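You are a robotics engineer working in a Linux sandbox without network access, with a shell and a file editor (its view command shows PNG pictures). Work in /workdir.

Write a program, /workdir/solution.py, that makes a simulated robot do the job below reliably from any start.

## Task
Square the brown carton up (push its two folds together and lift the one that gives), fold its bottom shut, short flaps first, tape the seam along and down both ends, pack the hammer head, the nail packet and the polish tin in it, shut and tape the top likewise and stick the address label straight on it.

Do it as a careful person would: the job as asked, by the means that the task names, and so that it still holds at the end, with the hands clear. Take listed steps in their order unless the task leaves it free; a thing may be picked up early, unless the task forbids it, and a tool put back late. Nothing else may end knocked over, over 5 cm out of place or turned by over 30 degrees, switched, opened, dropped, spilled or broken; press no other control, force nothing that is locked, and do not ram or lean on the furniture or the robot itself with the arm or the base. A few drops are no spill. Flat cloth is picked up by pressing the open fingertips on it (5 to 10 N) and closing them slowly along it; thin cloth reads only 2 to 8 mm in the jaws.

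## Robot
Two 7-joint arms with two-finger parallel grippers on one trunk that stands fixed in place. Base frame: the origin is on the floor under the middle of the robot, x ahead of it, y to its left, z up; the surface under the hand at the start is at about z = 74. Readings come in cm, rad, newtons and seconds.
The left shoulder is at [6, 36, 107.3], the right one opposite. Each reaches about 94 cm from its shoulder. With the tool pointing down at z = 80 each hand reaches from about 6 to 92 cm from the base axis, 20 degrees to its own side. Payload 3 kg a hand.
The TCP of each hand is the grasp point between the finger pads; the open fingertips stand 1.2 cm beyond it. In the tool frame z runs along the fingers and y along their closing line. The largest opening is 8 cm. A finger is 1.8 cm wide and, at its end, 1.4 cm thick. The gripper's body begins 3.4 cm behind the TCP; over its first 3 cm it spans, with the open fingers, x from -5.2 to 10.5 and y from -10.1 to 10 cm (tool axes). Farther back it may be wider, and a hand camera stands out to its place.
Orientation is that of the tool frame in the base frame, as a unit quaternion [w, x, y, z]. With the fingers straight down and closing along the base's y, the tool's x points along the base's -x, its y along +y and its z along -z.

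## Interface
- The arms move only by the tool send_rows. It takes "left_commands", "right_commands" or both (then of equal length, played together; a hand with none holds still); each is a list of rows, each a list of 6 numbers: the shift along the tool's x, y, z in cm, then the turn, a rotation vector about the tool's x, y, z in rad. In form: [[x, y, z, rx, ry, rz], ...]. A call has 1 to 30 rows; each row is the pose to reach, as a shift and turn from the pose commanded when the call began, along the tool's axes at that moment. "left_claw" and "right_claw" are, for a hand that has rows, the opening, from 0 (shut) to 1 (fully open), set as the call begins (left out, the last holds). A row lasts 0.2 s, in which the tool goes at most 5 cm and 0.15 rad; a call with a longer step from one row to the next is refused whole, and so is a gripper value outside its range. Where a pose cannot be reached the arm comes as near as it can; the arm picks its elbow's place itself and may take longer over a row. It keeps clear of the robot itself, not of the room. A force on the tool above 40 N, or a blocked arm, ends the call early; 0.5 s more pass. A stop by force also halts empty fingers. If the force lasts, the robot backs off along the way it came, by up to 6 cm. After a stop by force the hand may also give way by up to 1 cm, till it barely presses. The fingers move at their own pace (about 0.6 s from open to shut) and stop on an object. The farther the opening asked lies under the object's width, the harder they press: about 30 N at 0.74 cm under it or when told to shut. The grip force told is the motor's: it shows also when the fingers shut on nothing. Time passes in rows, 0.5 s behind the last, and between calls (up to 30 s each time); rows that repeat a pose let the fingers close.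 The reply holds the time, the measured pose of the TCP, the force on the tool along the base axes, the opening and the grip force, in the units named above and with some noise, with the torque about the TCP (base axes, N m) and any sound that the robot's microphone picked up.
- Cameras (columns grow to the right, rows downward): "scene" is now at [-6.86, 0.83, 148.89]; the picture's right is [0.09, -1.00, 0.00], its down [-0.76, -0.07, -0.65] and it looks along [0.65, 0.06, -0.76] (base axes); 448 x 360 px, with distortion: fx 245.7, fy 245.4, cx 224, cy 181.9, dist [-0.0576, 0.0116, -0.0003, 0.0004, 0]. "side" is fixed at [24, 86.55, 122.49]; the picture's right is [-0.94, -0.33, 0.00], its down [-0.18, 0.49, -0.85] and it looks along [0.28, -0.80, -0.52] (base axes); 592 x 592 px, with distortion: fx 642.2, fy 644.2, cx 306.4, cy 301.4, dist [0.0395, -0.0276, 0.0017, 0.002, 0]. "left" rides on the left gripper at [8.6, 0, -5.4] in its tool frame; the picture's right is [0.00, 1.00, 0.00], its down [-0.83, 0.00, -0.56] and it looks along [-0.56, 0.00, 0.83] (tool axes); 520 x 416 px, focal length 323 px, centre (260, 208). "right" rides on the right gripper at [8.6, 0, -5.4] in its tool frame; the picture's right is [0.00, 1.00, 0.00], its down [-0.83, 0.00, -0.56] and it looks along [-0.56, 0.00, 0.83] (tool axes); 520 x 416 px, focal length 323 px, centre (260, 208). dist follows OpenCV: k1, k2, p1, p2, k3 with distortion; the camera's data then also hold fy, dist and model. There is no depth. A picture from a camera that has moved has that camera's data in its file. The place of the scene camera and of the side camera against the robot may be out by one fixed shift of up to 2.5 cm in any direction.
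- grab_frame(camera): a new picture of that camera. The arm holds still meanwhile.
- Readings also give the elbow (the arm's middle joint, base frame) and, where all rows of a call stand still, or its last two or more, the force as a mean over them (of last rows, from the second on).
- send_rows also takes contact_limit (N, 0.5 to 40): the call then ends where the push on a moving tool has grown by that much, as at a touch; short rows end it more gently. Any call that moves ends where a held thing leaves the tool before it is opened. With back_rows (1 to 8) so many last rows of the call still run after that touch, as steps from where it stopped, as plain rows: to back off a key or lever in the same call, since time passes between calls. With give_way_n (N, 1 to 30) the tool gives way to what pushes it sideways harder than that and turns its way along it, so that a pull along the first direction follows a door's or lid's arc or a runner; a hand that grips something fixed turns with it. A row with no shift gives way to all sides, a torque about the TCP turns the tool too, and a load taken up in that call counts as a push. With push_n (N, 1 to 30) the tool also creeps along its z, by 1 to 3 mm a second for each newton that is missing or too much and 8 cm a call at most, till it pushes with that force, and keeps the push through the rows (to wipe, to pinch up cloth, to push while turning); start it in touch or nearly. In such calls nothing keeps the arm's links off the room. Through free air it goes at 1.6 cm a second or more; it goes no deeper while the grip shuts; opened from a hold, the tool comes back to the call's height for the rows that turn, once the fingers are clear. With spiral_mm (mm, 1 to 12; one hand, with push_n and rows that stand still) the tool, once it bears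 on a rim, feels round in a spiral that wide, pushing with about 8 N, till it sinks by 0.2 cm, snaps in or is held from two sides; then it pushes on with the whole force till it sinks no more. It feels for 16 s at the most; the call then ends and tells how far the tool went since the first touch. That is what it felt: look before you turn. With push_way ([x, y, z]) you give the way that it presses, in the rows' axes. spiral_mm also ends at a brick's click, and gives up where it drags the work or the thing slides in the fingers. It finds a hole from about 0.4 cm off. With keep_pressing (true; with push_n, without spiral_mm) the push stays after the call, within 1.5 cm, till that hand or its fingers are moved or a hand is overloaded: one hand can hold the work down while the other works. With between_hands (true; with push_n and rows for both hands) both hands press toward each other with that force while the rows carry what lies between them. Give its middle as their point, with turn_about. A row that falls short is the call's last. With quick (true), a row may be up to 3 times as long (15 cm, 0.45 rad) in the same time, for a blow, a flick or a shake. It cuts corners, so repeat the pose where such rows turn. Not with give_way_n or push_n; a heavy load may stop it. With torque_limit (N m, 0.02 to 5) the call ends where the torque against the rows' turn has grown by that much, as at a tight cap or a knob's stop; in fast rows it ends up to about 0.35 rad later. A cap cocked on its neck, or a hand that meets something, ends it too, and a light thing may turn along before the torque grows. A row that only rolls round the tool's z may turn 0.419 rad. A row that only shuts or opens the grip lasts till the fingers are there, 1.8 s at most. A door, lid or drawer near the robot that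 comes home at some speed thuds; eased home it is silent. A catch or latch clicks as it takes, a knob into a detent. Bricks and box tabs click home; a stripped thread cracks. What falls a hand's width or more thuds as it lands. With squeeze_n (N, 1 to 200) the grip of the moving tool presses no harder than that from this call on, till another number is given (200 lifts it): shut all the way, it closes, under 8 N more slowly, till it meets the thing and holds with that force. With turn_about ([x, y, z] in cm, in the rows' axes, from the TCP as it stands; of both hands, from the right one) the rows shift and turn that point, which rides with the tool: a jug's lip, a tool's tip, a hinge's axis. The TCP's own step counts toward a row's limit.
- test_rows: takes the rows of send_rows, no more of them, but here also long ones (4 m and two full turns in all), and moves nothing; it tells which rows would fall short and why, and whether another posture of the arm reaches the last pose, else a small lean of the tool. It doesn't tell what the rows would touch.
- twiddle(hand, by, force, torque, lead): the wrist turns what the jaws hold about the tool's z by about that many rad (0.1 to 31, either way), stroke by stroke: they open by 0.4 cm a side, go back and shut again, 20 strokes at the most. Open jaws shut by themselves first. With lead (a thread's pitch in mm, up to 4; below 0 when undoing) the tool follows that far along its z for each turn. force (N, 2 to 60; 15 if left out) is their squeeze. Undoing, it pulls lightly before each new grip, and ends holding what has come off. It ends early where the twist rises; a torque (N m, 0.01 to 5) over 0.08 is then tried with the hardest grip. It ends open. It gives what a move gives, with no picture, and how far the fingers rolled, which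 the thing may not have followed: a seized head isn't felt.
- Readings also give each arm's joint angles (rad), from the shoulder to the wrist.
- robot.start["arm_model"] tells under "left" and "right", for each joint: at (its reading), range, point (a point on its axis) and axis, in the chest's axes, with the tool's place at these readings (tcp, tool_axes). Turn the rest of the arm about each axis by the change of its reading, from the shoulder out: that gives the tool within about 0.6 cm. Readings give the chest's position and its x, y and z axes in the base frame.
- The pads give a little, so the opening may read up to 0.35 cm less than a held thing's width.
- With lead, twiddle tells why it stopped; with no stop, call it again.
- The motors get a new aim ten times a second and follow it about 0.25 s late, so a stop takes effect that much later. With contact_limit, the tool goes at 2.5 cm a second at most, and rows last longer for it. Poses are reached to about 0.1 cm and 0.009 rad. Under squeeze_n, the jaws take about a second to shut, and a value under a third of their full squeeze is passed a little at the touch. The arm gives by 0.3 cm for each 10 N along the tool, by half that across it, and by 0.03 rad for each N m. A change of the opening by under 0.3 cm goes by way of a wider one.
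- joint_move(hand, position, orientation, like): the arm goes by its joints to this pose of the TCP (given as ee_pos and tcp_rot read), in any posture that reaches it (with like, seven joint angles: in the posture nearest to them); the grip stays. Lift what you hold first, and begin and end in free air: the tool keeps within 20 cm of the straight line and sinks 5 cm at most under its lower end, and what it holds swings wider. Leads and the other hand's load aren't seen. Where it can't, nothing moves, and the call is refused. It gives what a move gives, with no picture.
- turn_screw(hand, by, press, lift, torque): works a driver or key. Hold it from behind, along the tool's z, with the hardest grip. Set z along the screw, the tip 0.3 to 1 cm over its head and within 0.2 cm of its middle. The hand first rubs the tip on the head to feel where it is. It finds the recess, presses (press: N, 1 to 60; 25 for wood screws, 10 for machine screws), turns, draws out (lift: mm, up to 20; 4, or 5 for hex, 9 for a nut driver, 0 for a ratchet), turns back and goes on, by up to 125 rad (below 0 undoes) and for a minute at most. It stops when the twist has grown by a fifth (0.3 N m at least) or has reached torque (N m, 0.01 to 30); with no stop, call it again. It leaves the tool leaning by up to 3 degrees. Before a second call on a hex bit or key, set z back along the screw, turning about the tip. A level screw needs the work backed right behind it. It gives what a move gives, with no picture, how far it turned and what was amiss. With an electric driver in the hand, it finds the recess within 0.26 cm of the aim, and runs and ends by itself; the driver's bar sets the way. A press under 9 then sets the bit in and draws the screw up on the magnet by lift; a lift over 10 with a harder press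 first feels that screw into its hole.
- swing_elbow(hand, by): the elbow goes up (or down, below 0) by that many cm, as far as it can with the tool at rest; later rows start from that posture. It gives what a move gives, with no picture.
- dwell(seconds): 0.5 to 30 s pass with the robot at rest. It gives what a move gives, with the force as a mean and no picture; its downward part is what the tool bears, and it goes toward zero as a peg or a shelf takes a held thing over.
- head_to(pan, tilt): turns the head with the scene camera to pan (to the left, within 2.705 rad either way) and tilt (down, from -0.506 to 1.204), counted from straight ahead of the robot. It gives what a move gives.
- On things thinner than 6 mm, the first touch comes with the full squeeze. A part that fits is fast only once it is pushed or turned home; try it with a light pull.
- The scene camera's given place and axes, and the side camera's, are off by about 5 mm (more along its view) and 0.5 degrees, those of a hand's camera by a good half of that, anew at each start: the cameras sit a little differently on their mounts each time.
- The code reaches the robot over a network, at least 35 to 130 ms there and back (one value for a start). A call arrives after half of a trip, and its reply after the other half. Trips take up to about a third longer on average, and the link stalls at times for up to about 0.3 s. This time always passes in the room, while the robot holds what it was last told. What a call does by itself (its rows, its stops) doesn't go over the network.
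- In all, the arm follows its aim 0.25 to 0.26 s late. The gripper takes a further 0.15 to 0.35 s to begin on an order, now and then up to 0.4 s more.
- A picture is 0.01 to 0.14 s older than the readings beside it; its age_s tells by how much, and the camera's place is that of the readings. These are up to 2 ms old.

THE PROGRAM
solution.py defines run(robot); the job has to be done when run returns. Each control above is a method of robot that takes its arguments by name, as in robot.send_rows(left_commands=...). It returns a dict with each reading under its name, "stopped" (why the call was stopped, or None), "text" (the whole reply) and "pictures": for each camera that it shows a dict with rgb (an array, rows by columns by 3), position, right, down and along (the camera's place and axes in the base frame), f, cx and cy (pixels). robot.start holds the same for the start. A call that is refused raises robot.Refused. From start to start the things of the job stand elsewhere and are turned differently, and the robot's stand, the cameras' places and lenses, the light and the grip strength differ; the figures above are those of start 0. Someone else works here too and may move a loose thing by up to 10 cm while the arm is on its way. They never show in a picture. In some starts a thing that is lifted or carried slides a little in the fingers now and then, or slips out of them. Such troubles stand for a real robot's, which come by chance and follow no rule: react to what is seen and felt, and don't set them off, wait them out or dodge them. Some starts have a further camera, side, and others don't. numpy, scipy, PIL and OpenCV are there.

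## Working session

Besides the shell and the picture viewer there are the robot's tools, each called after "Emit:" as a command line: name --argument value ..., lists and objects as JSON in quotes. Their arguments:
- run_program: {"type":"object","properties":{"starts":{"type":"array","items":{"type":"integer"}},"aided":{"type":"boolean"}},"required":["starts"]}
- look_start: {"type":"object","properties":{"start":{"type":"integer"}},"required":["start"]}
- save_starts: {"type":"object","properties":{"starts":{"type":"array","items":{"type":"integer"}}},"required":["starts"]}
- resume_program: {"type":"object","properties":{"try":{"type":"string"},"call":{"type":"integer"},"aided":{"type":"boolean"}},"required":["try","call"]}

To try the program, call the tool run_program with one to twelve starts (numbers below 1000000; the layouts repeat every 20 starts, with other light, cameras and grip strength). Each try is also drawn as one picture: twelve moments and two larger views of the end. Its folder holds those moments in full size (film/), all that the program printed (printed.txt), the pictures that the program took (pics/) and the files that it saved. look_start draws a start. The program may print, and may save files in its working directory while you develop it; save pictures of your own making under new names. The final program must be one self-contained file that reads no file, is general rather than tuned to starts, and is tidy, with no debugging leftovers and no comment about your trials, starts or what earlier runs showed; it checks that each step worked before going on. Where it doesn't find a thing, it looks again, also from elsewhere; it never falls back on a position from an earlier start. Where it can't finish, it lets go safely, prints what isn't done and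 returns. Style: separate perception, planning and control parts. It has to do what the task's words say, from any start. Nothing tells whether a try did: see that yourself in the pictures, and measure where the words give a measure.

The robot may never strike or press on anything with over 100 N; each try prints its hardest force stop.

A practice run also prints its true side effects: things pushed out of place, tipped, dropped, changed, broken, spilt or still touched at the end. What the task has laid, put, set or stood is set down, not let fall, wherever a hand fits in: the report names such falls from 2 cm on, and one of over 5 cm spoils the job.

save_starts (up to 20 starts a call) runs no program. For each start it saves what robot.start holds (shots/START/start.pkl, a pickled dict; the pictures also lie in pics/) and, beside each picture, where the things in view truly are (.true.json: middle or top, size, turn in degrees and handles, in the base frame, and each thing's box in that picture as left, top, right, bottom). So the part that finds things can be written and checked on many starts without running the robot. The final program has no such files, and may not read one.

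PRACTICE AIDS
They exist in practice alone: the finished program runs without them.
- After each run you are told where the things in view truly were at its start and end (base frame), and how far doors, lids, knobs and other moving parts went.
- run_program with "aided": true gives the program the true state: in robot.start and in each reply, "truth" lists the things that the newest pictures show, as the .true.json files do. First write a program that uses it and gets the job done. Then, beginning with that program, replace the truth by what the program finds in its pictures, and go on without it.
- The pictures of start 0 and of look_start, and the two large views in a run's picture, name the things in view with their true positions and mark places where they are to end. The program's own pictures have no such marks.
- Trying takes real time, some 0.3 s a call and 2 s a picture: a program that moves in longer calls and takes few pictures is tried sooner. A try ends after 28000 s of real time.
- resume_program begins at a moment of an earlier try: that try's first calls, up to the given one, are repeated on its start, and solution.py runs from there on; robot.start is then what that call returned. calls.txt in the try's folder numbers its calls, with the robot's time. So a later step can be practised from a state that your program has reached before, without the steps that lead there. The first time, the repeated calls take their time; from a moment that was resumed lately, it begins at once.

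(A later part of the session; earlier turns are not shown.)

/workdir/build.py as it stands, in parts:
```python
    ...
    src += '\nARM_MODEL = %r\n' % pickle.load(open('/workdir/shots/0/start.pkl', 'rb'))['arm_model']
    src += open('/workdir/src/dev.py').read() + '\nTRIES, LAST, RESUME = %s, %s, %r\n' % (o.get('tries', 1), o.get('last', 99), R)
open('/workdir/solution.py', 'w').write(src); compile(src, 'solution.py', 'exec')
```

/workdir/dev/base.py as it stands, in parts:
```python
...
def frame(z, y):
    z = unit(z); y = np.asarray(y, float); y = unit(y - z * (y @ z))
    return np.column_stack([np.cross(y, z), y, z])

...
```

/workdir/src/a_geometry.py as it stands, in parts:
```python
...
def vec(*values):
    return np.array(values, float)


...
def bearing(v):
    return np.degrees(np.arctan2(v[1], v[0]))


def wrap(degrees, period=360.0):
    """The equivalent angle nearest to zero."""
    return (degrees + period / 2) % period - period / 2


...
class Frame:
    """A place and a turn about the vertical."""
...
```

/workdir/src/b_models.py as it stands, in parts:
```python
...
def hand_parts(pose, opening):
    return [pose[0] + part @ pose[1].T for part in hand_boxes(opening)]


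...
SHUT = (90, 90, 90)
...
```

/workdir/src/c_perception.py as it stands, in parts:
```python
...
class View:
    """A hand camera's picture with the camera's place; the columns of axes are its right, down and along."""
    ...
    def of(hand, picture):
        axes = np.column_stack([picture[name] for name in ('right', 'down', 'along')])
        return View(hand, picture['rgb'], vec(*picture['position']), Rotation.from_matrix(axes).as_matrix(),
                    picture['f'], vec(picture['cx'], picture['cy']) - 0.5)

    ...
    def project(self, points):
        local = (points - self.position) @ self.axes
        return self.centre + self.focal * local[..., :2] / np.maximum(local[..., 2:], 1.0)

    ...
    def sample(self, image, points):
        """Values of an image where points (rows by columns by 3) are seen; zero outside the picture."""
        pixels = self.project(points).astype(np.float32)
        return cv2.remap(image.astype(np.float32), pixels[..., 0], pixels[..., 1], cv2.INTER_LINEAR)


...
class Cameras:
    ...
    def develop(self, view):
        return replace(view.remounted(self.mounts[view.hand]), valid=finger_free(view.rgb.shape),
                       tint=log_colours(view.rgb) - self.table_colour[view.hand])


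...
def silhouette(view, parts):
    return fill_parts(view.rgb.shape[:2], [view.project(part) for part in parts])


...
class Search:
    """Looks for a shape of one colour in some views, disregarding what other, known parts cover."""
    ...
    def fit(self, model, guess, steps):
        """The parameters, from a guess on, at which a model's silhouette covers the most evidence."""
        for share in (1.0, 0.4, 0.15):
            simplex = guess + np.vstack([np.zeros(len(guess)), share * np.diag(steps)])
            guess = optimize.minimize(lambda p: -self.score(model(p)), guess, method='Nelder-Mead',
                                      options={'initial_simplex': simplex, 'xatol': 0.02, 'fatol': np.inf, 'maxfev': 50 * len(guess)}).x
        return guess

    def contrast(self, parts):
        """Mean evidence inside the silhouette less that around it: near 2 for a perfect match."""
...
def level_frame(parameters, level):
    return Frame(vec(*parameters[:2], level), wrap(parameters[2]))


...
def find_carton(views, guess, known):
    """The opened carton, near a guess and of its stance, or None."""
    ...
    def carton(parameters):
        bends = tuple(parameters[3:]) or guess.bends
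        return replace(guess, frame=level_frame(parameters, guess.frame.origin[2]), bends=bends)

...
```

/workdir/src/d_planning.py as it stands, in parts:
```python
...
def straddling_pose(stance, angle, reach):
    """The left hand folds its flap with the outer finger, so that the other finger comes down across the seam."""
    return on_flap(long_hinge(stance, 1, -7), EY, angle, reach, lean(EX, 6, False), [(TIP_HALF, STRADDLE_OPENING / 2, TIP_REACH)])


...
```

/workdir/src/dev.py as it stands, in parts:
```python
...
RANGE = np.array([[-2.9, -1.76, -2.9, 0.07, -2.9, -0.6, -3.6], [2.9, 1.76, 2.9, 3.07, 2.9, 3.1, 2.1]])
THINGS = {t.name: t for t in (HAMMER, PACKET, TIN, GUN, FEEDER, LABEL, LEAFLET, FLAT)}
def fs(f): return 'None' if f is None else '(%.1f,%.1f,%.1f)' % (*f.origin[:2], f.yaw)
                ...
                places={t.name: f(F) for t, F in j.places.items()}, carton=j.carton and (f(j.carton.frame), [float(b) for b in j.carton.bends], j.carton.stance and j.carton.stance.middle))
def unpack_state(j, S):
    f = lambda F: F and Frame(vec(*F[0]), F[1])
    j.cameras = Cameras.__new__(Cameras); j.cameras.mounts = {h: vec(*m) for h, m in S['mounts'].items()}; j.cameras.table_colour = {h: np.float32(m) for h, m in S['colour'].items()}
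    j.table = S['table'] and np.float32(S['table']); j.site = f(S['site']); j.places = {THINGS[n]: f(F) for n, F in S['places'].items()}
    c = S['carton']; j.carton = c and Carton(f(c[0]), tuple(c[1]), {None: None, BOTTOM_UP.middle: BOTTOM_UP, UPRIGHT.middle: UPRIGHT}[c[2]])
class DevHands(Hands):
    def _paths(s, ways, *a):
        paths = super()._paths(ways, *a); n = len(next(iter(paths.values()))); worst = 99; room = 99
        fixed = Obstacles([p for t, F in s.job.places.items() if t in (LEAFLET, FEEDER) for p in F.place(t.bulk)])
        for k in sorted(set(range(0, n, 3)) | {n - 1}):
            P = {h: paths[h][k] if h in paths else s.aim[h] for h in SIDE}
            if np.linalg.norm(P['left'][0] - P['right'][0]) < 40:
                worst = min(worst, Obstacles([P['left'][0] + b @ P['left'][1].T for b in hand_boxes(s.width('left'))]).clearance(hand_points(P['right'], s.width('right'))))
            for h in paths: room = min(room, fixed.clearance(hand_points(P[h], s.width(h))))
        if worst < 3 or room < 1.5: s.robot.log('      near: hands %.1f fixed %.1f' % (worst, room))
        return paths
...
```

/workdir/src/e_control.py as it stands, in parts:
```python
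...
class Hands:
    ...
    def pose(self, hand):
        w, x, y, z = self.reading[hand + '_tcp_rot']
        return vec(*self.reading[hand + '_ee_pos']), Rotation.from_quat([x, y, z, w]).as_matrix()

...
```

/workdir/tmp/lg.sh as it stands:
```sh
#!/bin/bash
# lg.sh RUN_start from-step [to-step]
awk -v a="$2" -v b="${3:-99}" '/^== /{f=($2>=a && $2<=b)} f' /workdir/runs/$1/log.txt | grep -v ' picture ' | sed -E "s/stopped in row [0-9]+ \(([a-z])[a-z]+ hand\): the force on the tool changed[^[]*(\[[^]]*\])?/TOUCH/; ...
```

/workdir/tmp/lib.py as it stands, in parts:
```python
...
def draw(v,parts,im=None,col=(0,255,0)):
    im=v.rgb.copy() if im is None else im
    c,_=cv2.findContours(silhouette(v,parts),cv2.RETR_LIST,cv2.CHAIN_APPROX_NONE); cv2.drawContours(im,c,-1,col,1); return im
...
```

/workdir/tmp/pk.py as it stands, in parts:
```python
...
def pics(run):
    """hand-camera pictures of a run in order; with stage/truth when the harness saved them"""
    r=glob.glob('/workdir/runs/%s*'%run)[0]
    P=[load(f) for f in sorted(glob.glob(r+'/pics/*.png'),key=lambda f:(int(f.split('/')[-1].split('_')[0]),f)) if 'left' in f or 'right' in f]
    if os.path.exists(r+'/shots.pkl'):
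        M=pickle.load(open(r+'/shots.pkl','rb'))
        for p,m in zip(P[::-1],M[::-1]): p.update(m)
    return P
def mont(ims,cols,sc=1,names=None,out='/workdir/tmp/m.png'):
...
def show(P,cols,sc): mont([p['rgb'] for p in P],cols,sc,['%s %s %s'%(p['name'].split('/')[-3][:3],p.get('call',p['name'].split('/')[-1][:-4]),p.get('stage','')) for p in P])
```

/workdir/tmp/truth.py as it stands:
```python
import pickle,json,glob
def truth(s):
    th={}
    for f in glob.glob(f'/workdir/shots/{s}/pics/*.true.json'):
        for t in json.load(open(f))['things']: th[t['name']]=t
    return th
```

```bash
cd /workdir && tmp/lg.sh 050_start0 6 | grep -E 'carton|^==|^(8[6-9]|9[0-3]) ' | head -14; tmp/lg.sh 050_start0 7 | tail -n +2; echo; tmp/lg.sh 050_start3 7; echo; tmp/lg.sh 050_start5 6 | tail -14; python -c "
import sys; sys.path.insert(0,'tmp')
from pk import *
show(pics('050_start0')[-10:-6]+pics('050_start3')[-2:],3,0.9)"
```

```text
== 6 shut and tape the bottom site (53.0,13.0,2.5)
86 s6 p L[2.1 3.3 18.1] F[1.1 -2.9 5.1] T0.06 w1.01 R[7.3 -3.6 17.8] F[-0.8 1.8 12. ] T0.12 w1.00 
87 s6 L[2. 10.1 24.9] F[0.8 0.1 -1.3] T0.03 w0.96 R[7.4 -3.8 17.8] F[-2.9 -0.8 11.4] T0.08 w1.00 
88 s6 L[-7. 5.5 25.4] F[-0.2 0.3 -0.2] T0.04 w6.37 R[7.4 -3.8 17.8] F[-2.3 -0.5 12.3] T0.07 w1.03 
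89 s6 L[-6.9 -0.1 18.2] F[-0.1 -2.4 6.5] T0.15 w6.35 R[7.4 -3.7 17.8] F[-1.2 1. 12.2] T0.04 w1.02 
90 s6 p L[-7. -0.1 17.6] F[-3.4 -1.6 16.5] T0.21 w6.34 R[7.4 -3.7 17.8] F[-0.6 1.5 11.3] T0.08 w1.02 
91 s6 L[-6.9 -0.2 17.6] F[-3.7 -1.5 18. ] T0.21 w6.34 R[10.3 -11.8 25.1] F[0.3 0.2 -0.9] T0.01 w1.02 
92 s6 L[-6.9 -0.1 17.6] F[-3.8 -1. 17.8] T0.21 w6.32 R[ 8.5 -15.8 32.5] F[0.6 0.6 0.3] T0.05 w8.00 
 carton (53.0,12.4,7.5) [90 90 90] true (52.8,12.3,4.8) bbf=91 btf=1 bw=92 fbf=90 ftf=1 lbf=96 ltf=0 lw=88 rbf=97 rtf=0 rw=88
 carton (53.2,12.3,6.8) [90 90 90] true (52.9,12.5,5.2) bbf=91 btf=1 bw=92 fbf=90 ftf=0 lbf=96 ltf=0 lw=88 rbf=97 rtf=0 rw=88
== 7 turn the carton upright site (53.0,13.0,2.5)
 carton (53.2,12.9,3.4) [5. 3. 2.] true (53.2,13.0,4.8) bbf=90 btf=1 bw=92 fbf=90 ftf=0 lbf=96 ltf=0 lw=88 rbf=94 rtf=0 rw=88
== 8 spread the long top flaps site (53.0,13.0,2.5)
 carton (53.2,12.9,3.4) [-92 -92 0] true (53.1,13.0,5.2) bbf=90 btf=-95 bw=92 fbf=90 ftf=-95 lbf=93 ltf=0 lw=88 rbf=94 rtf=0 rw=88
141 s7 L[-0. 10.6 11.5] F[-0.3 -0.7 0.3] T0.03 w5.58 R[ 0. -10.6 11.4] F[-0.6 0.3 -0.1] T0.03 w5.56 
142 s7 L[0.1 8.8 11.5] F[-0. 4.9 -0.1] T0.10 w5.58 R[0. -8.8 11.4] F[-1. -4.7 0.2] T0.08 w5.61 
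143 s7 L[-1. 9.1 17.1] F[0.4 6.8 -0.2] T0.09 w5.60 R[-1.7 -8.1 17.1] F[0.4 -7.3 1. ] T0.10 w5.61 
144 s7 L[0.6 9.6 17.1] F[0.6 6.1 -0.3] T0.08 w5.60 R[-0.7 -8.1 17. ] F[-0.2 -6.3 -1.2] T0.18 w5.61 
145 s7 L[0.6 9.6 8. ] F[-0.7 4.5 -0.1] T0.16 w5.61 R[-0.8 -8.1 7.9] F[0.1 -4.5 0.2] T0.04 w5.58 
146 s7 L[0.5 9.6 7. ] F[0. 4.5 0.2] T0.08 w5.58 R[-0.7 -8.1 6.9] F[-0.7 -4.8 0.5] T0.16 w5.58 
147 s7 L[0.7 12. 12. ] F[0.2 1. -0.6] T0.01 w5.58 R[-1. -10.6 11.9] F[-0.3 -0.3 0.4] T0.04 w5.58 
148 s7 L[-5.1 15.6 32.7] F[0.1 -0.4 0. ] T0.03 w8.01 R[ 7.9 -16.1 32.6] F[0.6 -0.3 -0.2] T0.01 w7.96 
149 s7 L[-5.1 15.6 32.8] F[0.2 -0.5 0.8] T0.02 w8.01 R[ 7.9 -16.1 32.6] F[0.5 1. 0. ] T0.06 w7.96 
 carton (53.2,12.9,3.4) [5. 3. 2.] true (53.2,13.0,4.8) bbf=90 btf=1 bw=92 fbf=90 ftf=0 lbf=96 ltf=0 lw=88 rbf=94 rtf=0 rw=88
== 8 spread the long top flaps site (53.0,13.0,2.5)
152 s8 L[0.1 5.3 19. ] F[0.6 -0.2 -0.1] T0.01 w4.01 R[0. -5.2 19. ] F[-0. -0.3 -0.6] T0.04 w3.97 
153 s8 L[-0. 9.9 7.1] F[0.5 4.9 3.7] T0.13 w4.01 R[0.1 -9.9 6.9] F[1.5 -5. 2.7] T0.05 w3.97 
154 s8 dwel L[-0. 9.9 7. ] F[0.3 2.9 2. ] T0.09 w3.99 R[0.1 -9.9 6.9] F[1.1 -3.8 1.5] T0.05 w3.97 
155 s8 L[0. 12.7 17.8] F[0.6 1. -0.4] T0.02 w3.99 R[-0.1 -12.5 17.7] F[-0.1 -0.5 -0.3] T0.05 w3.97 
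156 s8 L[-5. 15.7 32.7] F[0.1 -0.2 -0.2] T0.03 w7.98 R[ 7.4 -16.2 32.7] F[0.6 0.3 -0.2] T0.02 w7.97 
159 s8 L[1.3 15. 37.5] F[0.4 0.7 -0.3] T0.05 w7.98 R[-1.3 -28.7 37.5] F[-0.1 -0.9 -0.6] T0.02 w7.97 
162 s8 L[-3.2 16.2 36.7] F[-0.5 -0.7 -0.6] T0.02 w7.98 R[-5.9 -29.3 36.8] F[0.5 0.9 0. ] T0.02 w7.97 
165 s8 L[11.7 13.2 38.1] F[-0.9 0.6 -0.1] T0.02 w7.98 R[ 9.2 -28. 38. ] F[-0.5 0. -1.1] T0.02 w7.97 
 carton (53.2,12.9,3.4) [-92 -92 0] true (53.1,13.0,5.2) bbf=90 btf=-95 bw=92 fbf=90 ftf=-95 lbf=93 ltf=0 lw=88 rbf=94 rtf=0 rw=88
 TROUBLE the carton does not look as it should ['splay', 'look_at_carton', 'look_at_carton', 'check']

== 7 turn the carton upright site (53.0,6.0,-2.5)
143 s7 L[-0. 10.8 11.4] F[-0.3 1.1 0.6] T0.03 w5.53 R[ 0.1 -10.5 11.6] F[-0.7 0.3 0.4] T0.03 w5.61 
144 s7 L[0.1 8.8 11.5] F[-1.1 4.2 1.2] T0.05 w5.55 R[0.1 -8.7 11.6] F[-0.5 -4.9 0.1] T0.04 w5.61 
145 s7 L[-1.1 9. 17.1] F[-0.5 5.6 0.4] T0.20 w5.57 R[-1.7 -8.3 17.2] F[-0.1 -4.7 0.8] T0.19 w5.61 
146 s7 L[0.5 9.4 17. ] F[0.9 5.2 -0.9] T0.21 w5.57 R[-0.6 -8.2 17.1] F[0.2 -6.2 -0.4] T0.14 w5.60 
147 s7 L[0.5 9.4 7.9] F[0.1 2.1 1.8] T0.10 w5.55 R[-0.8 -8.3 8. ] F[0.7 -1. 1.6] T0.07 w5.60 
148 s7 L[0.5 9.4 6.9] F[1.3 3.7 3.1] T0.14 w5.55 R[-0.7 -8.3 7. ] F[-0.1 -3.4 1.8] T0.09 w5.60 
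149 s7 L[0.7 11.9 11.9] F[-0.2 -0.8 -0.2] T0.03 w5.54 R[-0.9 -11. 12.1] F[-0.5 -1.4 0.8] T0.02 w5.59 
150 s7 L[-6.4 15.2 32.7] F[0.3 -0.3 0. ] T0.01 w7.96 R[ 9.6 -15.5 32.6] F[0.5 -0.6 0.3] T0.05 w7.99 
151 s7 L[-6.4 15.2 32.7] F[0.2 0. -0.1] T0.02 w7.96 R[ 9.5 -15.5 32.7] F[0.7 1.1 -0.6] T0.02 w7.99 
 carton (43.5,6.4,-3.1) [-30. -31. 9.] true (47.1,6.2,-2.4) bbf=90 btf=1 bw=92 fbf=90 ftf=0 lbf=94 ltf=0 lw=88 rbf=94 rtf=-0 rw=88
== 8 spread the long top flaps site (53.0,6.0,-2.5)
154 s8 L[0.1 5.2 22.2] F[0.7 -3. 4.8] T0.05 w3.99 R[0.2 -5.3 22.2] F[-1.1 0. 3.5] T0.03 w4.01 stopped in row 9 (left hand): FORCE at 40 N
 TROUBLE a move was stopped (stopped in row 9 (left hand): FORCE at 40 N

82 s6 L[-7.1 -0.2 18.3] F[1.5 -1. 6.5] T0.20 w6.37 R[7.4 -3.6 17.8] F[-1.7 1.6 11.7] T0.10 w0.96 
 near: hands 1.9 fixed 15.3
83 s6 p L[-7.1 -0.2 17.6] F[-1.3 -1. 15.4] T0.16 w6.34 R[7.4 -3.6 17.8] F[-0.4 1.8 11.8] T0.05 w0.96 
 near: hands 2.6 fixed 17.4
84 s6 L[-7.1 -0.2 17.6] F[-2.1 -2. 18. ] T0.17 w6.34 R[10.4 -11.6 25.1] F[0.8 0.2 -0.1] T0.03 w0.96 
85 s6 L[-7.1 -0.2 17.6] F[-1.5 -0.1 17.4] T0.15 w6.35 R[ 8.2 -15.9 32.5] F[-0.6 1. -0.4] T0.02 w7.99 
 carton (54.3,16.7,7.8) [90 90 90] true (54.1,16.6,5.2) bbf=90 btf=1 bw=93 fbf=90 ftf=0 lbf=95 ltf=0 lw=87 rbf=98 rtf=0 rw=87
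87 s6 L[-7.1 1. 17.6] F[-1.7 1. 17. ] T0.14 w6.35 R[ 0.4 -31. 19.6] F[0.4 0.4 0. ] T0.04 w7.99 
 found tape gun (62.4,-11.6,10.2) [([62.4, -11.6], 10.0, 0)]
89 s6 L[-7.1 1. 17.6] F[-2.8 -0.9 16.5] T0.16 w6.35 R[ 0.3 -31.2 7. ] F[-0.1 -0.3 0.1] T0.06 w4.78 
90 s6 c L[-7.1 1. 17.6] F[-2.1 0.8 16.9] T0.13 w6.35 R[ 0.5 -30.9 2.6] F[0.6 -0.4 0.1] T0.02 w4.78 
91 s6 L[-7.1 1. 17.6] F[-1.8 -0.1 18.7] T0.20 w6.35 R[ 0.4 -30.9 2.6] F[-1.2 -0.1 6.1] T0.40 w2.20 
92 s6 L[-7.1 1. 17.6] F[-1.6 -0.1 18.7] T0.15 w6.35 R[ 0.6 -31. 28.8] F[-0.3 0.3 -0.1] T0.04 w0.00 stopped in row 8 (right hand): the held thing left the tool; the comman
 TROUBLE a move was stopped (stopped in row 8 (right hand): the held thing left the tool; the commanded pose is now the measured one) ['shut_and_tape', 'shift', 'go', 'mo
```

View /workdir/tmp/m.png

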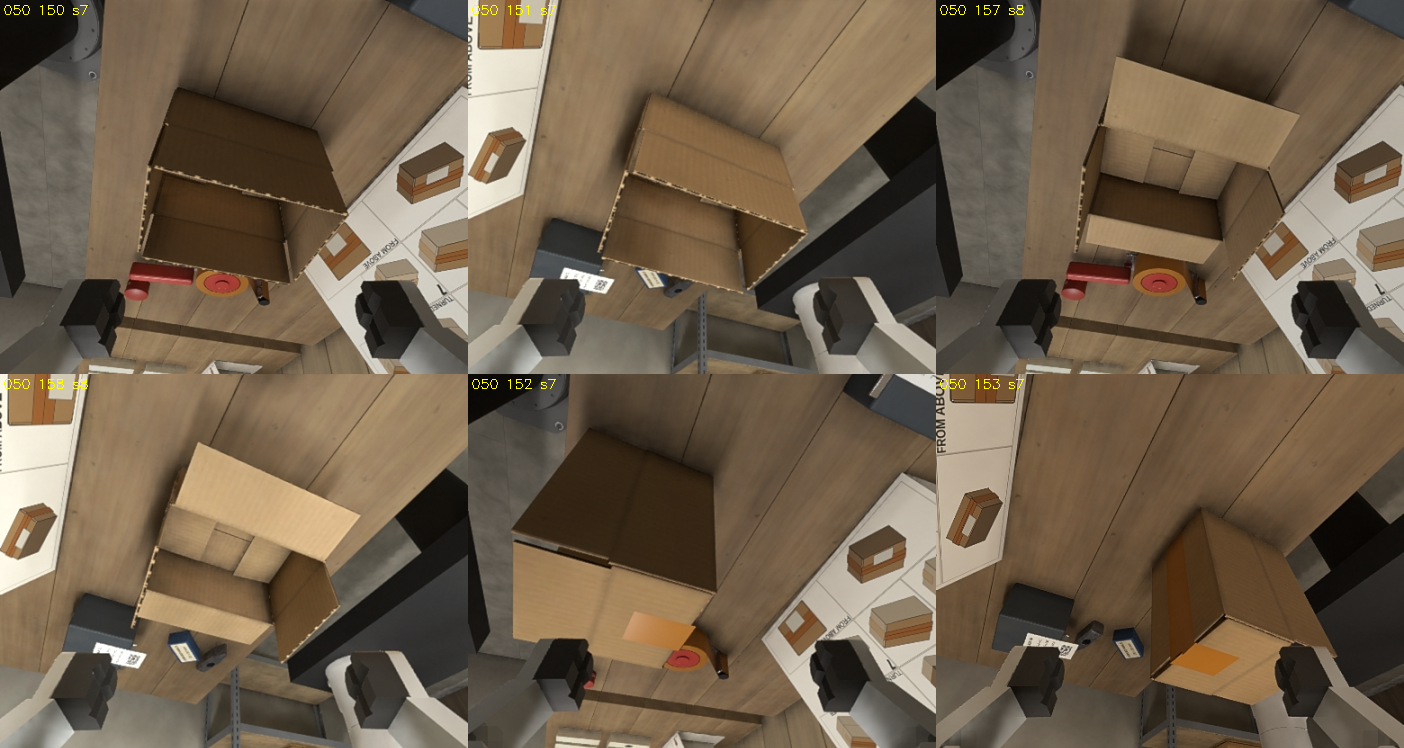

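```bash
cd /workdir && cat tmp/lib.py | head -30; cat > tmp/t1.py <<'E'
exec(open('/workdir/tmp/lib.py').read())
from pk import *
P=pics('050_start0'); P=[p for p in P if p.get('call') in (157,158)]
class J: pass
j=J(); unpack_state(j,P[0]['state'])
V=[j.cameras.develop(View.of(p['cam'],p)) for p in P]
s=Search(V,'card'); print(s.contrast(j.carton.bulk), find_carton(V,j.carton,()))
ims=[]
for v,m in zip(V,s.maps):
    im=v.rgb.copy(); c,_=cv2.findContours(silhouette(v,j.carton.bulk),cv2.RETR_LIST,cv2.CHAIN_APPROX_NONE); cv2.drawContours(im,c,-1,(0,255,0),1)
    ims+=[im,np.uint8(127+127*m),np.uint8(np.clip(127+800*v.tint[...,1],0,255))]
mont(ims,3,0.9)
E
python tmp/t1.py
```

```text
import sys,time,pickle,glob,os; sys.path.insert(0,'/workdir/tmp')
from pk import *
from truth import truth
exec(''.join(open(f).read() for f in sorted(glob.glob('/workdir/src/[a-f]_*.py'))))
np.set_printoptions(precision=2,suppress=True,linewidth=200)
def prep(P,n=8):
    V=[View.of(p['cam'],p) for p in P]; C=Cameras(V[:n],74.0); return [C.develop(v) for v in V]
def draw(v,parts,im=None,col=(0,255,0)):
    im=v.rgb.copy() if im is None else im
    c,_=cv2.findContours(silhouette(v,parts),cv2.RETR_LIST,cv2.CHAIN_APPROX_NONE); cv2.drawContours(im,c,-1,col,1); return im
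def fs(f): return 'None' if f is None else '(%.1f,%.1f,%.1f)'%(*f.origin[:2],f.yaw)Traceback (most recent call last):
  File "/workdir/tmp/t1.py", line 5, in <module>
    j=J(); unpack_state(j,P[0]['state'])
           ^^^^^^^^^^^^
NameError: name 'unpack_state' is not defined
```

View /workdir/tmp/m.png

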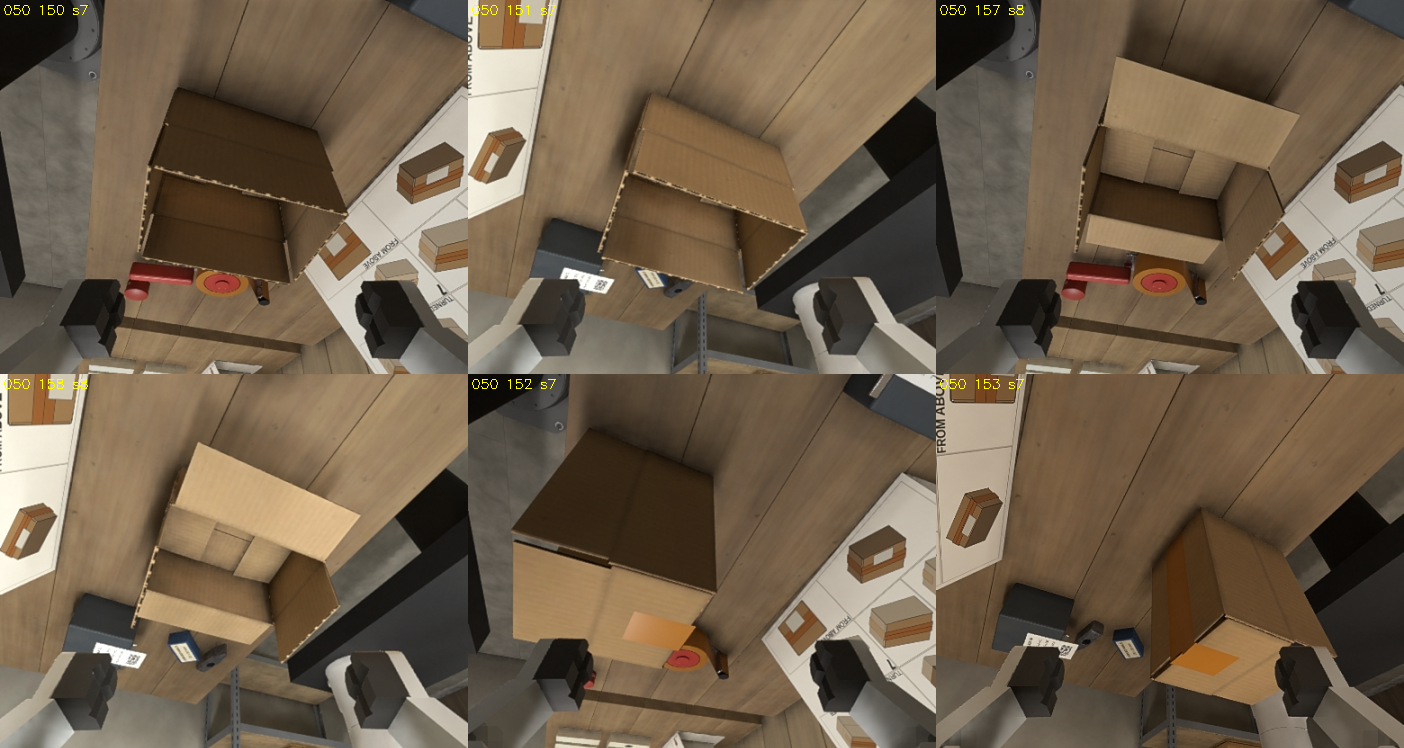

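```bash
cd /workdir && cat >> tmp/lib.py <<'E'
_d=open('/workdir/src/dev.py').read(); exec(_d[_d.index('THINGS ='):_d.index('def fs')]); exec(_d[_d.index('def unpack_state'):_d.index('class DevHands')])
class _J: pass
def state_of(p):
    j=_J(); unpack_state(j,p['state']); return j
def views_of(run,*calls):
    P=[p for p in pics(run) if p.get('call') in calls]; j=state_of(P[0]); return j,[j.cameras.develop(View.of(p['cam'],p)) for p in P],P
E
cat > tmp/t1.py <<'E'
exec(open('/workdir/tmp/lib.py').read())
j,V,P=views_of('050_start0',157,158)
s=Search(V,'card'); print(s.contrast(j.carton.bulk), find_carton(V,j.carton,()))
ims=[]
for v,m in zip(V,s.maps):
    ims+=[draw(v,j.carton.bulk),np.uint8(127+127*m),np.uint8(np.clip(127+800*v.tint[...,1],0,255))]
mont(ims,3,0.8)
E
python tmp/t1.py
```

```text
0.6163187358753319 None
```

View /workdir/tmp/m.png

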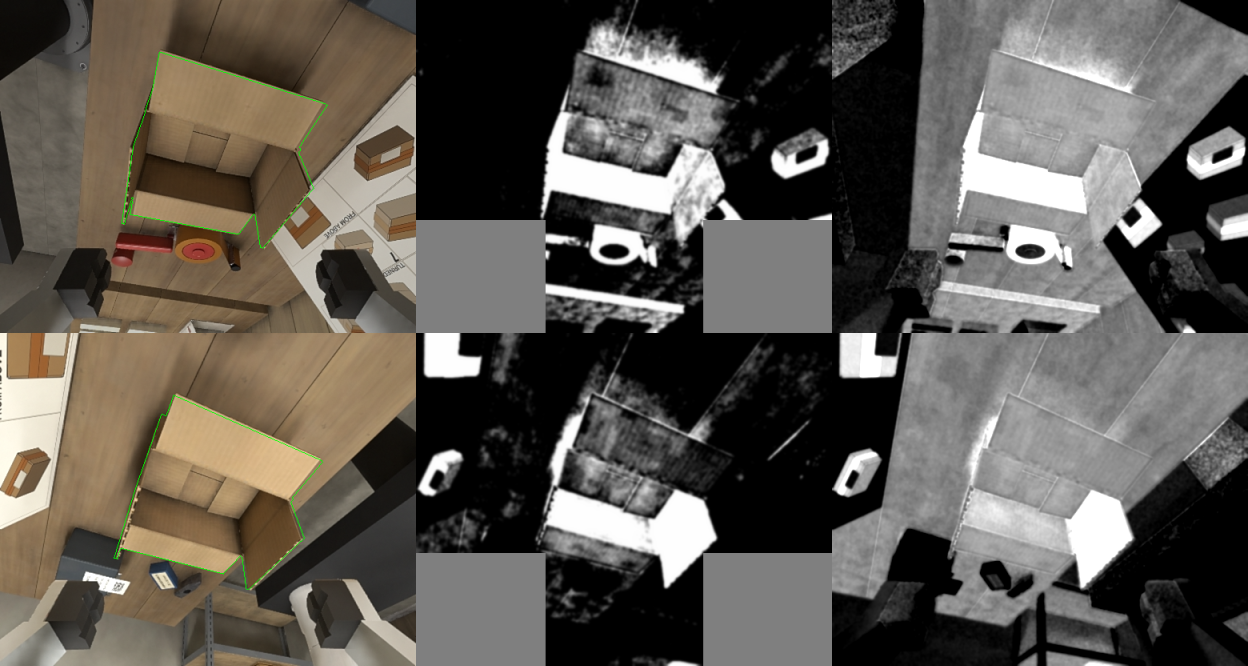

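```bash
cd /workdir && cat > tmp/looks.py <<'E'
exec(open('/workdir/tmp/lib.py').read())
def true_pose(T):
    g=lambda n: vec(*T['brown carton'+n]['centre']) if 'brown carton'+n in T else None
    f,b,l,r=g(''),g(' back wall'),g(' left wall'),g(' right wall')
    if f is None: return None
    if b is not None: c=(f+b)/2
    elif l is not None and r is not None: c=(l+r)/2
    else: return None
    return c[0],c[1],(bearing(l-r) if l is not None and r is not None else T['brown carton']['yaw'])
def looks(runs):
    """(run, call, job state, views, truth) of every look at the opened carton from the lookout"""
    for run in runs:
        if not os.path.exists('/workdir/runs/%s/shots.pkl'%run): continue
        P=[p for p in pics(run) if p.get('state') and p['state']['carton']]
        k=0
        while k<len(P):
            grp=[P[k]]
            if k+1<len(P) and P[k+1]['call']==P[k]['call']+1: grp.append(P[k+1])
            k+=len(grp); j=state_of(grp[0])
            if all(abs(p['position'][2]-111)<1 and abs(np.degrees(np.arccos(-p['along'][2]))-42)<2 for p in grp):
                T={}; [T.update(p['truth']) for p in grp]
                yield run,grp[0]['call'],j,[j.cameras.develop(View.of(p['cam'],p)) for p in grp],T
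def runs_from(n): return sorted(r for r in os.listdir('/workdir/runs') if int(r[:3])>=n)
E
cat > tmp/t2.py <<'E'
exec(open('/workdir/tmp/looks.py').read())
L=list(looks(runs_from(46))); print(len(L))
X=[];Y=[]
for run,call,j,V,T in L:
    tp=true_pose(T); c=j.carton
    if tp is None or c.stance is None or len(V)<2 or (run,call)==('050_start3',152): continue
    c=replace(c,frame=Frame(vec(tp[0],tp[1],74),c.frame.yaw+wrap(tp[2]-c.frame.yaw,180)))
    for v in V:
        s=silhouette(v,c.bulk); ins=cv2.erode(s,np.ones((9,9)))*v.valid>0; out=(cv2.dilate(s,np.ones((41,41)))-cv2.dilate(s,np.ones((9,9))))*v.valid>0
        wood=v.tint[...,0]+v.tint[...,1]>-0.1
        X.append((run,call,v.tint[ins][::7],v.tint[out&wood][::3]))
I=np.vstack([x[2] for x in X]); O=np.vstack([x[3] for x in X])
for name,A in (('in',I),('out',O)):
    print(name)
    for lo in np.arange(-1.2,0.8,0.2):
        m=(A[:,2]>=lo)&(A[:,2]<lo+0.2)
        if m.sum()>50: print('  L %.1f n%6d'%(lo,m.sum()),'Y',np.percentile(A[m,1],[5,25,50,75,95]).round(3)*100,'R',np.percentile(A[m,0],[5,50,95]).round(3)*100)
for kr in (0,-0.5,-1):
  for k in (0,0.04,0.08,0.12):
    w=vec(kr,1,k); e=[((I@w<t).mean()+(O@w>t).mean(),t) for t in np.arange(0,0.12,0.005)]; print(kr,k,'err %.3f at %.3f'%min(e),end=' | ')
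  print()
E
python tmp/t2.py
```

```text
50
in
  L -1.2 n  7110 Y [14.6 22.3 26.6 30.5 44.9] R [ 8.4 13.7 22.7]
  L -1.0 n 50306 Y [17.  22.9 25.1 27.2 30.8] R [ 9.3 12.8 16.3]
  L -0.8 n 86282 Y [12.5 21.5 24.4 26.4 29. ] R [ 7.1 12.4 15.4]
  L -0.6 n 71607 Y [ 8.6 12.7 19.8 22.2 24.8] R [ 4.3 11.1 14. ]
  L -0.4 n 52019 Y [ 5.5  8.6 11.  13.7 20.7] R [ 2.7  6.2 11.6]
  L -0.2 n 70185 Y [ 6.  10.6 12.4 13.4 14.5] R [2.8 7.1 8.6]
  L -0.0 n 34023 Y [ 3.6  7.2  8.8 10.3 62.9] R [ 0.6  3.1 22.8]
  L 0.2 n 29701 Y [ 3.2  7.5  9.  10.1 12.2] R [-0.9  2.1  4.9]
  L 0.4 n  5139 Y [ 1.1  3.   7.7  9.4 11.8] R [-1.7  1.8  8.9]
  L 0.6 n   353 Y [-13.3  -8.6  -5.1  -2.    2.9] R [-10.2  -0.3   6.5]
out
  L -1.2 n   671 Y [-4.4  0.4  6.7 13.1 23.6] R [-6.1  8.  86.9]
  L -1.0 n  3447 Y [-3.4 -1.1  1.7  8.3 14.4] R [-6.8  0.1 88.4]
  L -0.8 n 11259 Y [-3.2 -0.5  2.3  5.8 13.9] R [-6.4  1.2 27.7]
  L -0.6 n 33942 Y [-1.5  0.3  1.8  4.6 13.4] R [-1.2  1.   6.6]
  L -0.4 n 62396 Y [-2.  -0.3  0.8  1.9  4.6] R [-2.8  0.4  2.7]
  L -0.2 n 62442 Y [-4.7 -1.   0.2  1.2  3.8] R [-2.7  0.3  2.4]
  L -0.0 n 95741 Y [-4.4 -1.8 -0.1  1.4  4.3] R [-1.8  0.   2.1]
  L 0.2 n 30942 Y [-3.8 -1.2  0.7  3.3  5.1] R [-2.3 -0.7  1.3]
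  L 0.4 n   164 Y [-20.7  -5.6   2.4   3.5   4.1] R [-2. -1. 38.]
0 0 err 0.115 at 0.055 | 0 0.04 err 0.122 at 0.055 | 0 0.08 err 0.147 at 0.045 | 0 0.12 err 0.185 at 0.045 | 
-0.5 0 err 0.130 at 0.045 | -0.5 0.04 err 0.151 at 0.035 | -0.5 0.08 err 0.198 at 0.035 | -0.5 0.12 err 0.276 at 0.035 | 
-1 0 err 0.224 at 0.030 | -1 0.04 err 0.260 at 0.025 | -1 0.08 err 0.364 at 0.020 | -1 0.12 err 0.538 at 0.010 | 
```

```bash
cd /workdir && cat > tmp/edge.py <<'E'
def climb(score, guess, steps):
    """The parameters, from a guess on, at which a score is highest."""
    simplex = guess + np.vstack([np.zeros(len(guess)), np.diag(steps)])
    return optimize.minimize(lambda p: -score(p), guess, method='Nelder-Mead',
                             options={'initial_simplex': simplex, 'xatol': 0.02, 'fatol': np.inf, 'maxfev': 50 * len(guess)}).x

BOX_EDGES = np.array([(k, k | bit) for k in range(8) for bit in (1, 2, 4) if not k & bit])

def edge_pieces(parts):
    """The ends of short pieces of some boxes' edges."""
    ends, shares = np.array(parts)[:, BOX_EDGES].reshape(-1, 1, 2, 3), np.linspace(0.04, 0.96, 11)[:, None]
    points = ends[:, :, 0] + shares * (ends[:, :, 1] - ends[:, :, 0])
    return np.stack([points[:, :-1], points[:, 1:]]).reshape(2, -1, 3)

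def hidden(points, eye, parts):
    """Which points some boxes hide from an eye."""
    covered = np.zeros(len(points), bool)
    for part in parts:
        inverse = np.linalg.inv(part[[4, 2, 1]] - part[0])
        crossings = (vec(0.01, 0.99)[:, None, None] - (eye - part[0]) @ inverse) / ((points - eye) @ inverse + 1e-9)
        covered |= crossings.min(axis=0).max(axis=1) < np.minimum(crossings.max(axis=0).min(axis=1), 1)
    return covered

class Outline:
    """Tells how well the edges of some boxes, near a first place, lie on steps of brightness in views blurred by some pixels."""

    def __init__(self, views, parts, known, blur):
        self.views, self.slopes, self.seen = views, [], []
        middles = edge_pieces(parts).mean(axis=0)
        for view in views:
            smooth = cv2.GaussianBlur(view.tint[..., 2] - view.tint[..., 1], (0, 0), blur)
            self.slopes.append(2.5 * np.hypot(blur, 1) * np.dstack(np.gradient(smooth)))
            self.seen.append((view.sample(view.valid, middles[None])[0] > 0.99) & ~hidden(middles, view.position, [*parts, *known]))

    def score(self, parts):
        pieces, matched, total = edge_pieces(parts), 0, 1
        for view, slopes, seen in zip(self.views, self.slopes, self.seen):
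            first, second = view.project(pieces[:, seen])
            lengths, slope = np.linalg.norm(second - first, axis=1), view.sample(slopes, pieces[:, seen].mean(axis=0)[None])[0]
            steps = np.abs(np.sum(slope * (second - first) * (1, -1), axis=1)) / (lengths + 1e-6)
            matched, total = matched + lengths @ np.tanh(steps / 0.15), total + lengths.sum()
        return matched / total

def find_carton2(views, guess, known, verbose=False):
    search = Search(views, 'card', known)
    loose = () if guess.bends == SHUT else guess.bends

    def carton(parameters):
        return replace(guess, frame=level_frame(parameters, guess.frame.origin[2]), bends=tuple(parameters[3:]) or guess.bends)

    def sharpened(parameters):
        for blur in (5, 2.5, 1):
            outline = Outline(views, carton(parameters).bulk, known, blur)
            parameters = climb(lambda p: outline.score(carton(p).bulk), parameters, blur * np.r_[0.15, 0.15, 0.7, [3] * len(loose)])
        return outline.score(carton(parameters).bulk), carton(parameters)

    place = vec(*guess.frame.origin[:2], guess.frame.yaw)
    coloured = search.fit(lambda p: carton(p).bulk, place, (3, 3, 8))
    coloured = search.fit(lambda p: carton(p).bulk, np.r_[coloured, loose], (0.7, 0.7, 3) + (15,) * len(loose))
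    R = [sharpened(p) for p in (np.r_[place, loose], coloured)]
    return R, carton(coloured), search
E
cat > tmp/t3.py <<'E'
exec(open('/workdir/tmp/looks.py').read()); exec(open('/workdir/tmp/edge.py').read())
for run,call,j,V,T in looks(['047_start5','048_start3','049_start0','050_start0','050_start3','050_start5']):
    tp=true_pose(T)
    if tp is None: continue
    t=time.time(); known=() if len(V)==2 else hand_parts(j.carton.frame.pose(straddling_pose(j.carton.stance,90,3.8)),6.4)
    R,c,s=find_carton2(V,j.carton,known)
    e=lambda c:'%4.1f %4.1f %4.1f %s'%(c.frame.origin[0]-tp[0],c.frame.origin[1]-tp[1],wrap(c.frame.yaw-tp[2],90),np.round(c.bends).astype(int))
    b=max(R,key=lambda r:r[0])
    print(run[:3],run[9:],call,'col %.2f'%s.contrast(c.bulk),e(c),'| edge %.2f %.2f c%.2f'%(R[0][0],R[1][0],s.contrast(b[1].bulk)),e(b[1]),'%.0fs'%(time.time()-t))
E
python tmp/t3.py
```

```text
047 5 37 col 1.64  0.1 -0.1 -0.3 [83] | edge 0.75 0.67 c1.61  0.2 -0.1  0.4 [82] 1s
047 5 48 col 1.58  0.3 -0.0  0.2 [ 5 -1  0] | edge 0.69 0.69 c1.56  0.0  0.0  0.9 [2 2 1] 2s
047 5 61 col 1.61  0.1  0.1  0.7 [ 5  0 97] | edge 0.65 0.62 c1.56  0.5 -0.0  1.7 [ 6 -3 90] 3s
047 5 70 col 1.66  0.0  0.1 -2.9 [  2  -2 111] | edge 0.70 0.67 c1.65  0.5  0.0 -0.2 [  1   2 104] 2s
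048 3 47 col 1.60  0.1 -0.2  0.0 [83] | edge 0.77 0.82 c1.60  0.1  0.0  0.0 [83] 1s
048 3 58 col 1.62  0.1 -0.1  0.6 [5 2 2] | edge 0.75 0.74 c1.62 -0.0 -0.0  1.2 [2 1 1] 3s
048 3 71 col 1.63  0.1  0.0  0.2 [  2   0 106] | edge 0.72 0.67 c1.63  0.0 -0.0  0.6 [  2   0 101] 3s
048 3 80 col 1.70  0.0 -0.1 -2.4 [  2   0 110] | edge 0.68 0.65 c1.67  0.3 -0.0 -0.7 [  1   2 125] 2s
049 0 45 col 1.66  0.2 -0.1  0.5 [83] | edge 0.77 0.77 c1.64  0.2  0.1  0.1 [83] 1s
049 0 56 col 1.65  0.1 -0.1  0.6 [2 2 2] | edge 0.71 0.70 c1.64  0.0 -0.0  1.1 [1 2 1] 2s
049 0 69 col 1.69  0.0  0.0  0.8 [  0   1 101] | edge 0.70 0.66 c1.70  0.1 -0.0  0.3 [ 1 -1 94] 3s
049 0 79 col 1.63  0.2 -0.1 -2.3 [  0  -1 107] | edge 0.69 0.70 c1.64  0.4 -0.1 -0.6 [ 0  1 98] 2s
049 0 140 col 1.61  0.4 -0.2 -1.0 [90 90 90] | edge 0.62 0.62 c1.61  0.5 -0.0  0.1 [90 90 90] 1s
050 0 45 col 1.66  0.1 -0.1 -0.3 [82] | edge 0.78 0.78 c1.65  0.2  0.1  0.0 [83] 1s
050 0 56 col 1.64  0.1 -0.1  0.5 [3 2 1] | edge 0.71 0.71 c1.64  0.0 -0.0  0.9 [2 1 1] 2s
050 0 69 col 1.69  0.1  0.1  0.8 [ 0  0 99] | edge 0.70 0.70 c1.69  0.1  0.0  0.3 [ 1 -2 97] 2s
050 0 79 col 1.63  0.2 -0.1 -2.7 [  0   0 103] | edge 0.69 0.70 c1.62  0.6 -0.1 -0.2 [  1   2 115] 2s
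050 0 93 col 1.75  0.2  0.1  0.7 [90 90 90] | edge 0.63 0.68 c1.77  0.3 -0.1  1.5 [90 90 90] 1s
050 0 135 col 1.63  0.4 -0.2 -0.5 [90 90 90] | edge 0.65 0.65 c1.59  0.0 -0.0 -0.1 [90 90 90] 1s
050 0 150 col 1.58  0.0 -0.1  1.1 [5 3 2] | edge 0.75 0.74 c1.58  0.0 -0.1  2.3 [4 3 0] 2s
050 0 157 col 0.67 -0.5  2.8 -5.5 [-129  -52    5] | edge 0.81 0.63 c0.63  0.1  0.0  0.3 [-94 -99   0] 3s
050 3 47 col 1.61  0.1 -0.2  0.5 [82] | edge 0.83 0.81 c1.61  0.1  0.0  0.3 [83] 1s
050 3 58 col 1.62  0.1 -0.1  0.5 [4 2 2] | edge 0.75 0.75 c1.63  0.1 -0.0 -0.1 [2 2 1] 2s
050 3 71 col 1.63  0.1 -0.1  0.6 [  1   0 105] | edge 0.74 0.67 c1.63  0.1 -0.1  0.3 [ 2 -1 96] 3s
050 3 80 col 1.71  0.1 -0.1 -2.5 [  2  -1 112] | edge 0.67 0.70 c1.68  0.0 -0.2 -3.5 [  1   2 126] 2s
050 3 94 col 1.66  0.5 -0.1  0.3 [90 90 90] | edge 0.74 0.68 c1.64  0.3 -0.1 -0.4 [90 90 90] 1s
050 3 137 col 1.58  0.3 -0.2 -1.2 [90 90 90] | edge 0.64 0.64 c1.58  0.2 -0.0 -0.6 [90 90 90] 1s
050 3 152 col 1.25 -3.6  0.2 -0.1 [-30 -31   9] | edge 0.32 0.38 c0.97 -1.7  0.5  5.5 [-55 -76   7] 3s
050 5 38 col 1.63  0.1 -0.1 -0.2 [83] | edge 0.69 0.69 c1.61  0.1  0.3  0.6 [85] 1s
050 5 49 col 1.58  0.3 -0.0  0.1 [ 6 -1  1] | edge 0.72 0.71 c1.55  0.1  0.0  1.4 [2 0 1] 2s
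050 5 62 col 1.57  0.3 -0.0  0.6 [ 6 -1 92] | edge 0.72 0.73 c1.54 -0.0 -0.1  0.4 [  1   0 108] 3s
050 5 72 col 1.64  0.2 -0.0 -2.7 [  0  -1 103] | edge 0.71 0.71 c1.63  0.6  0.0 -0.4 [  1   2 104] 2s
050 5 86 col 1.79  0.1  0.1  0.1 [90 90 90] | edge 0.69 0.69 c1.76  0.2 -0.4 -0.1 [90 90 90] 1s
```

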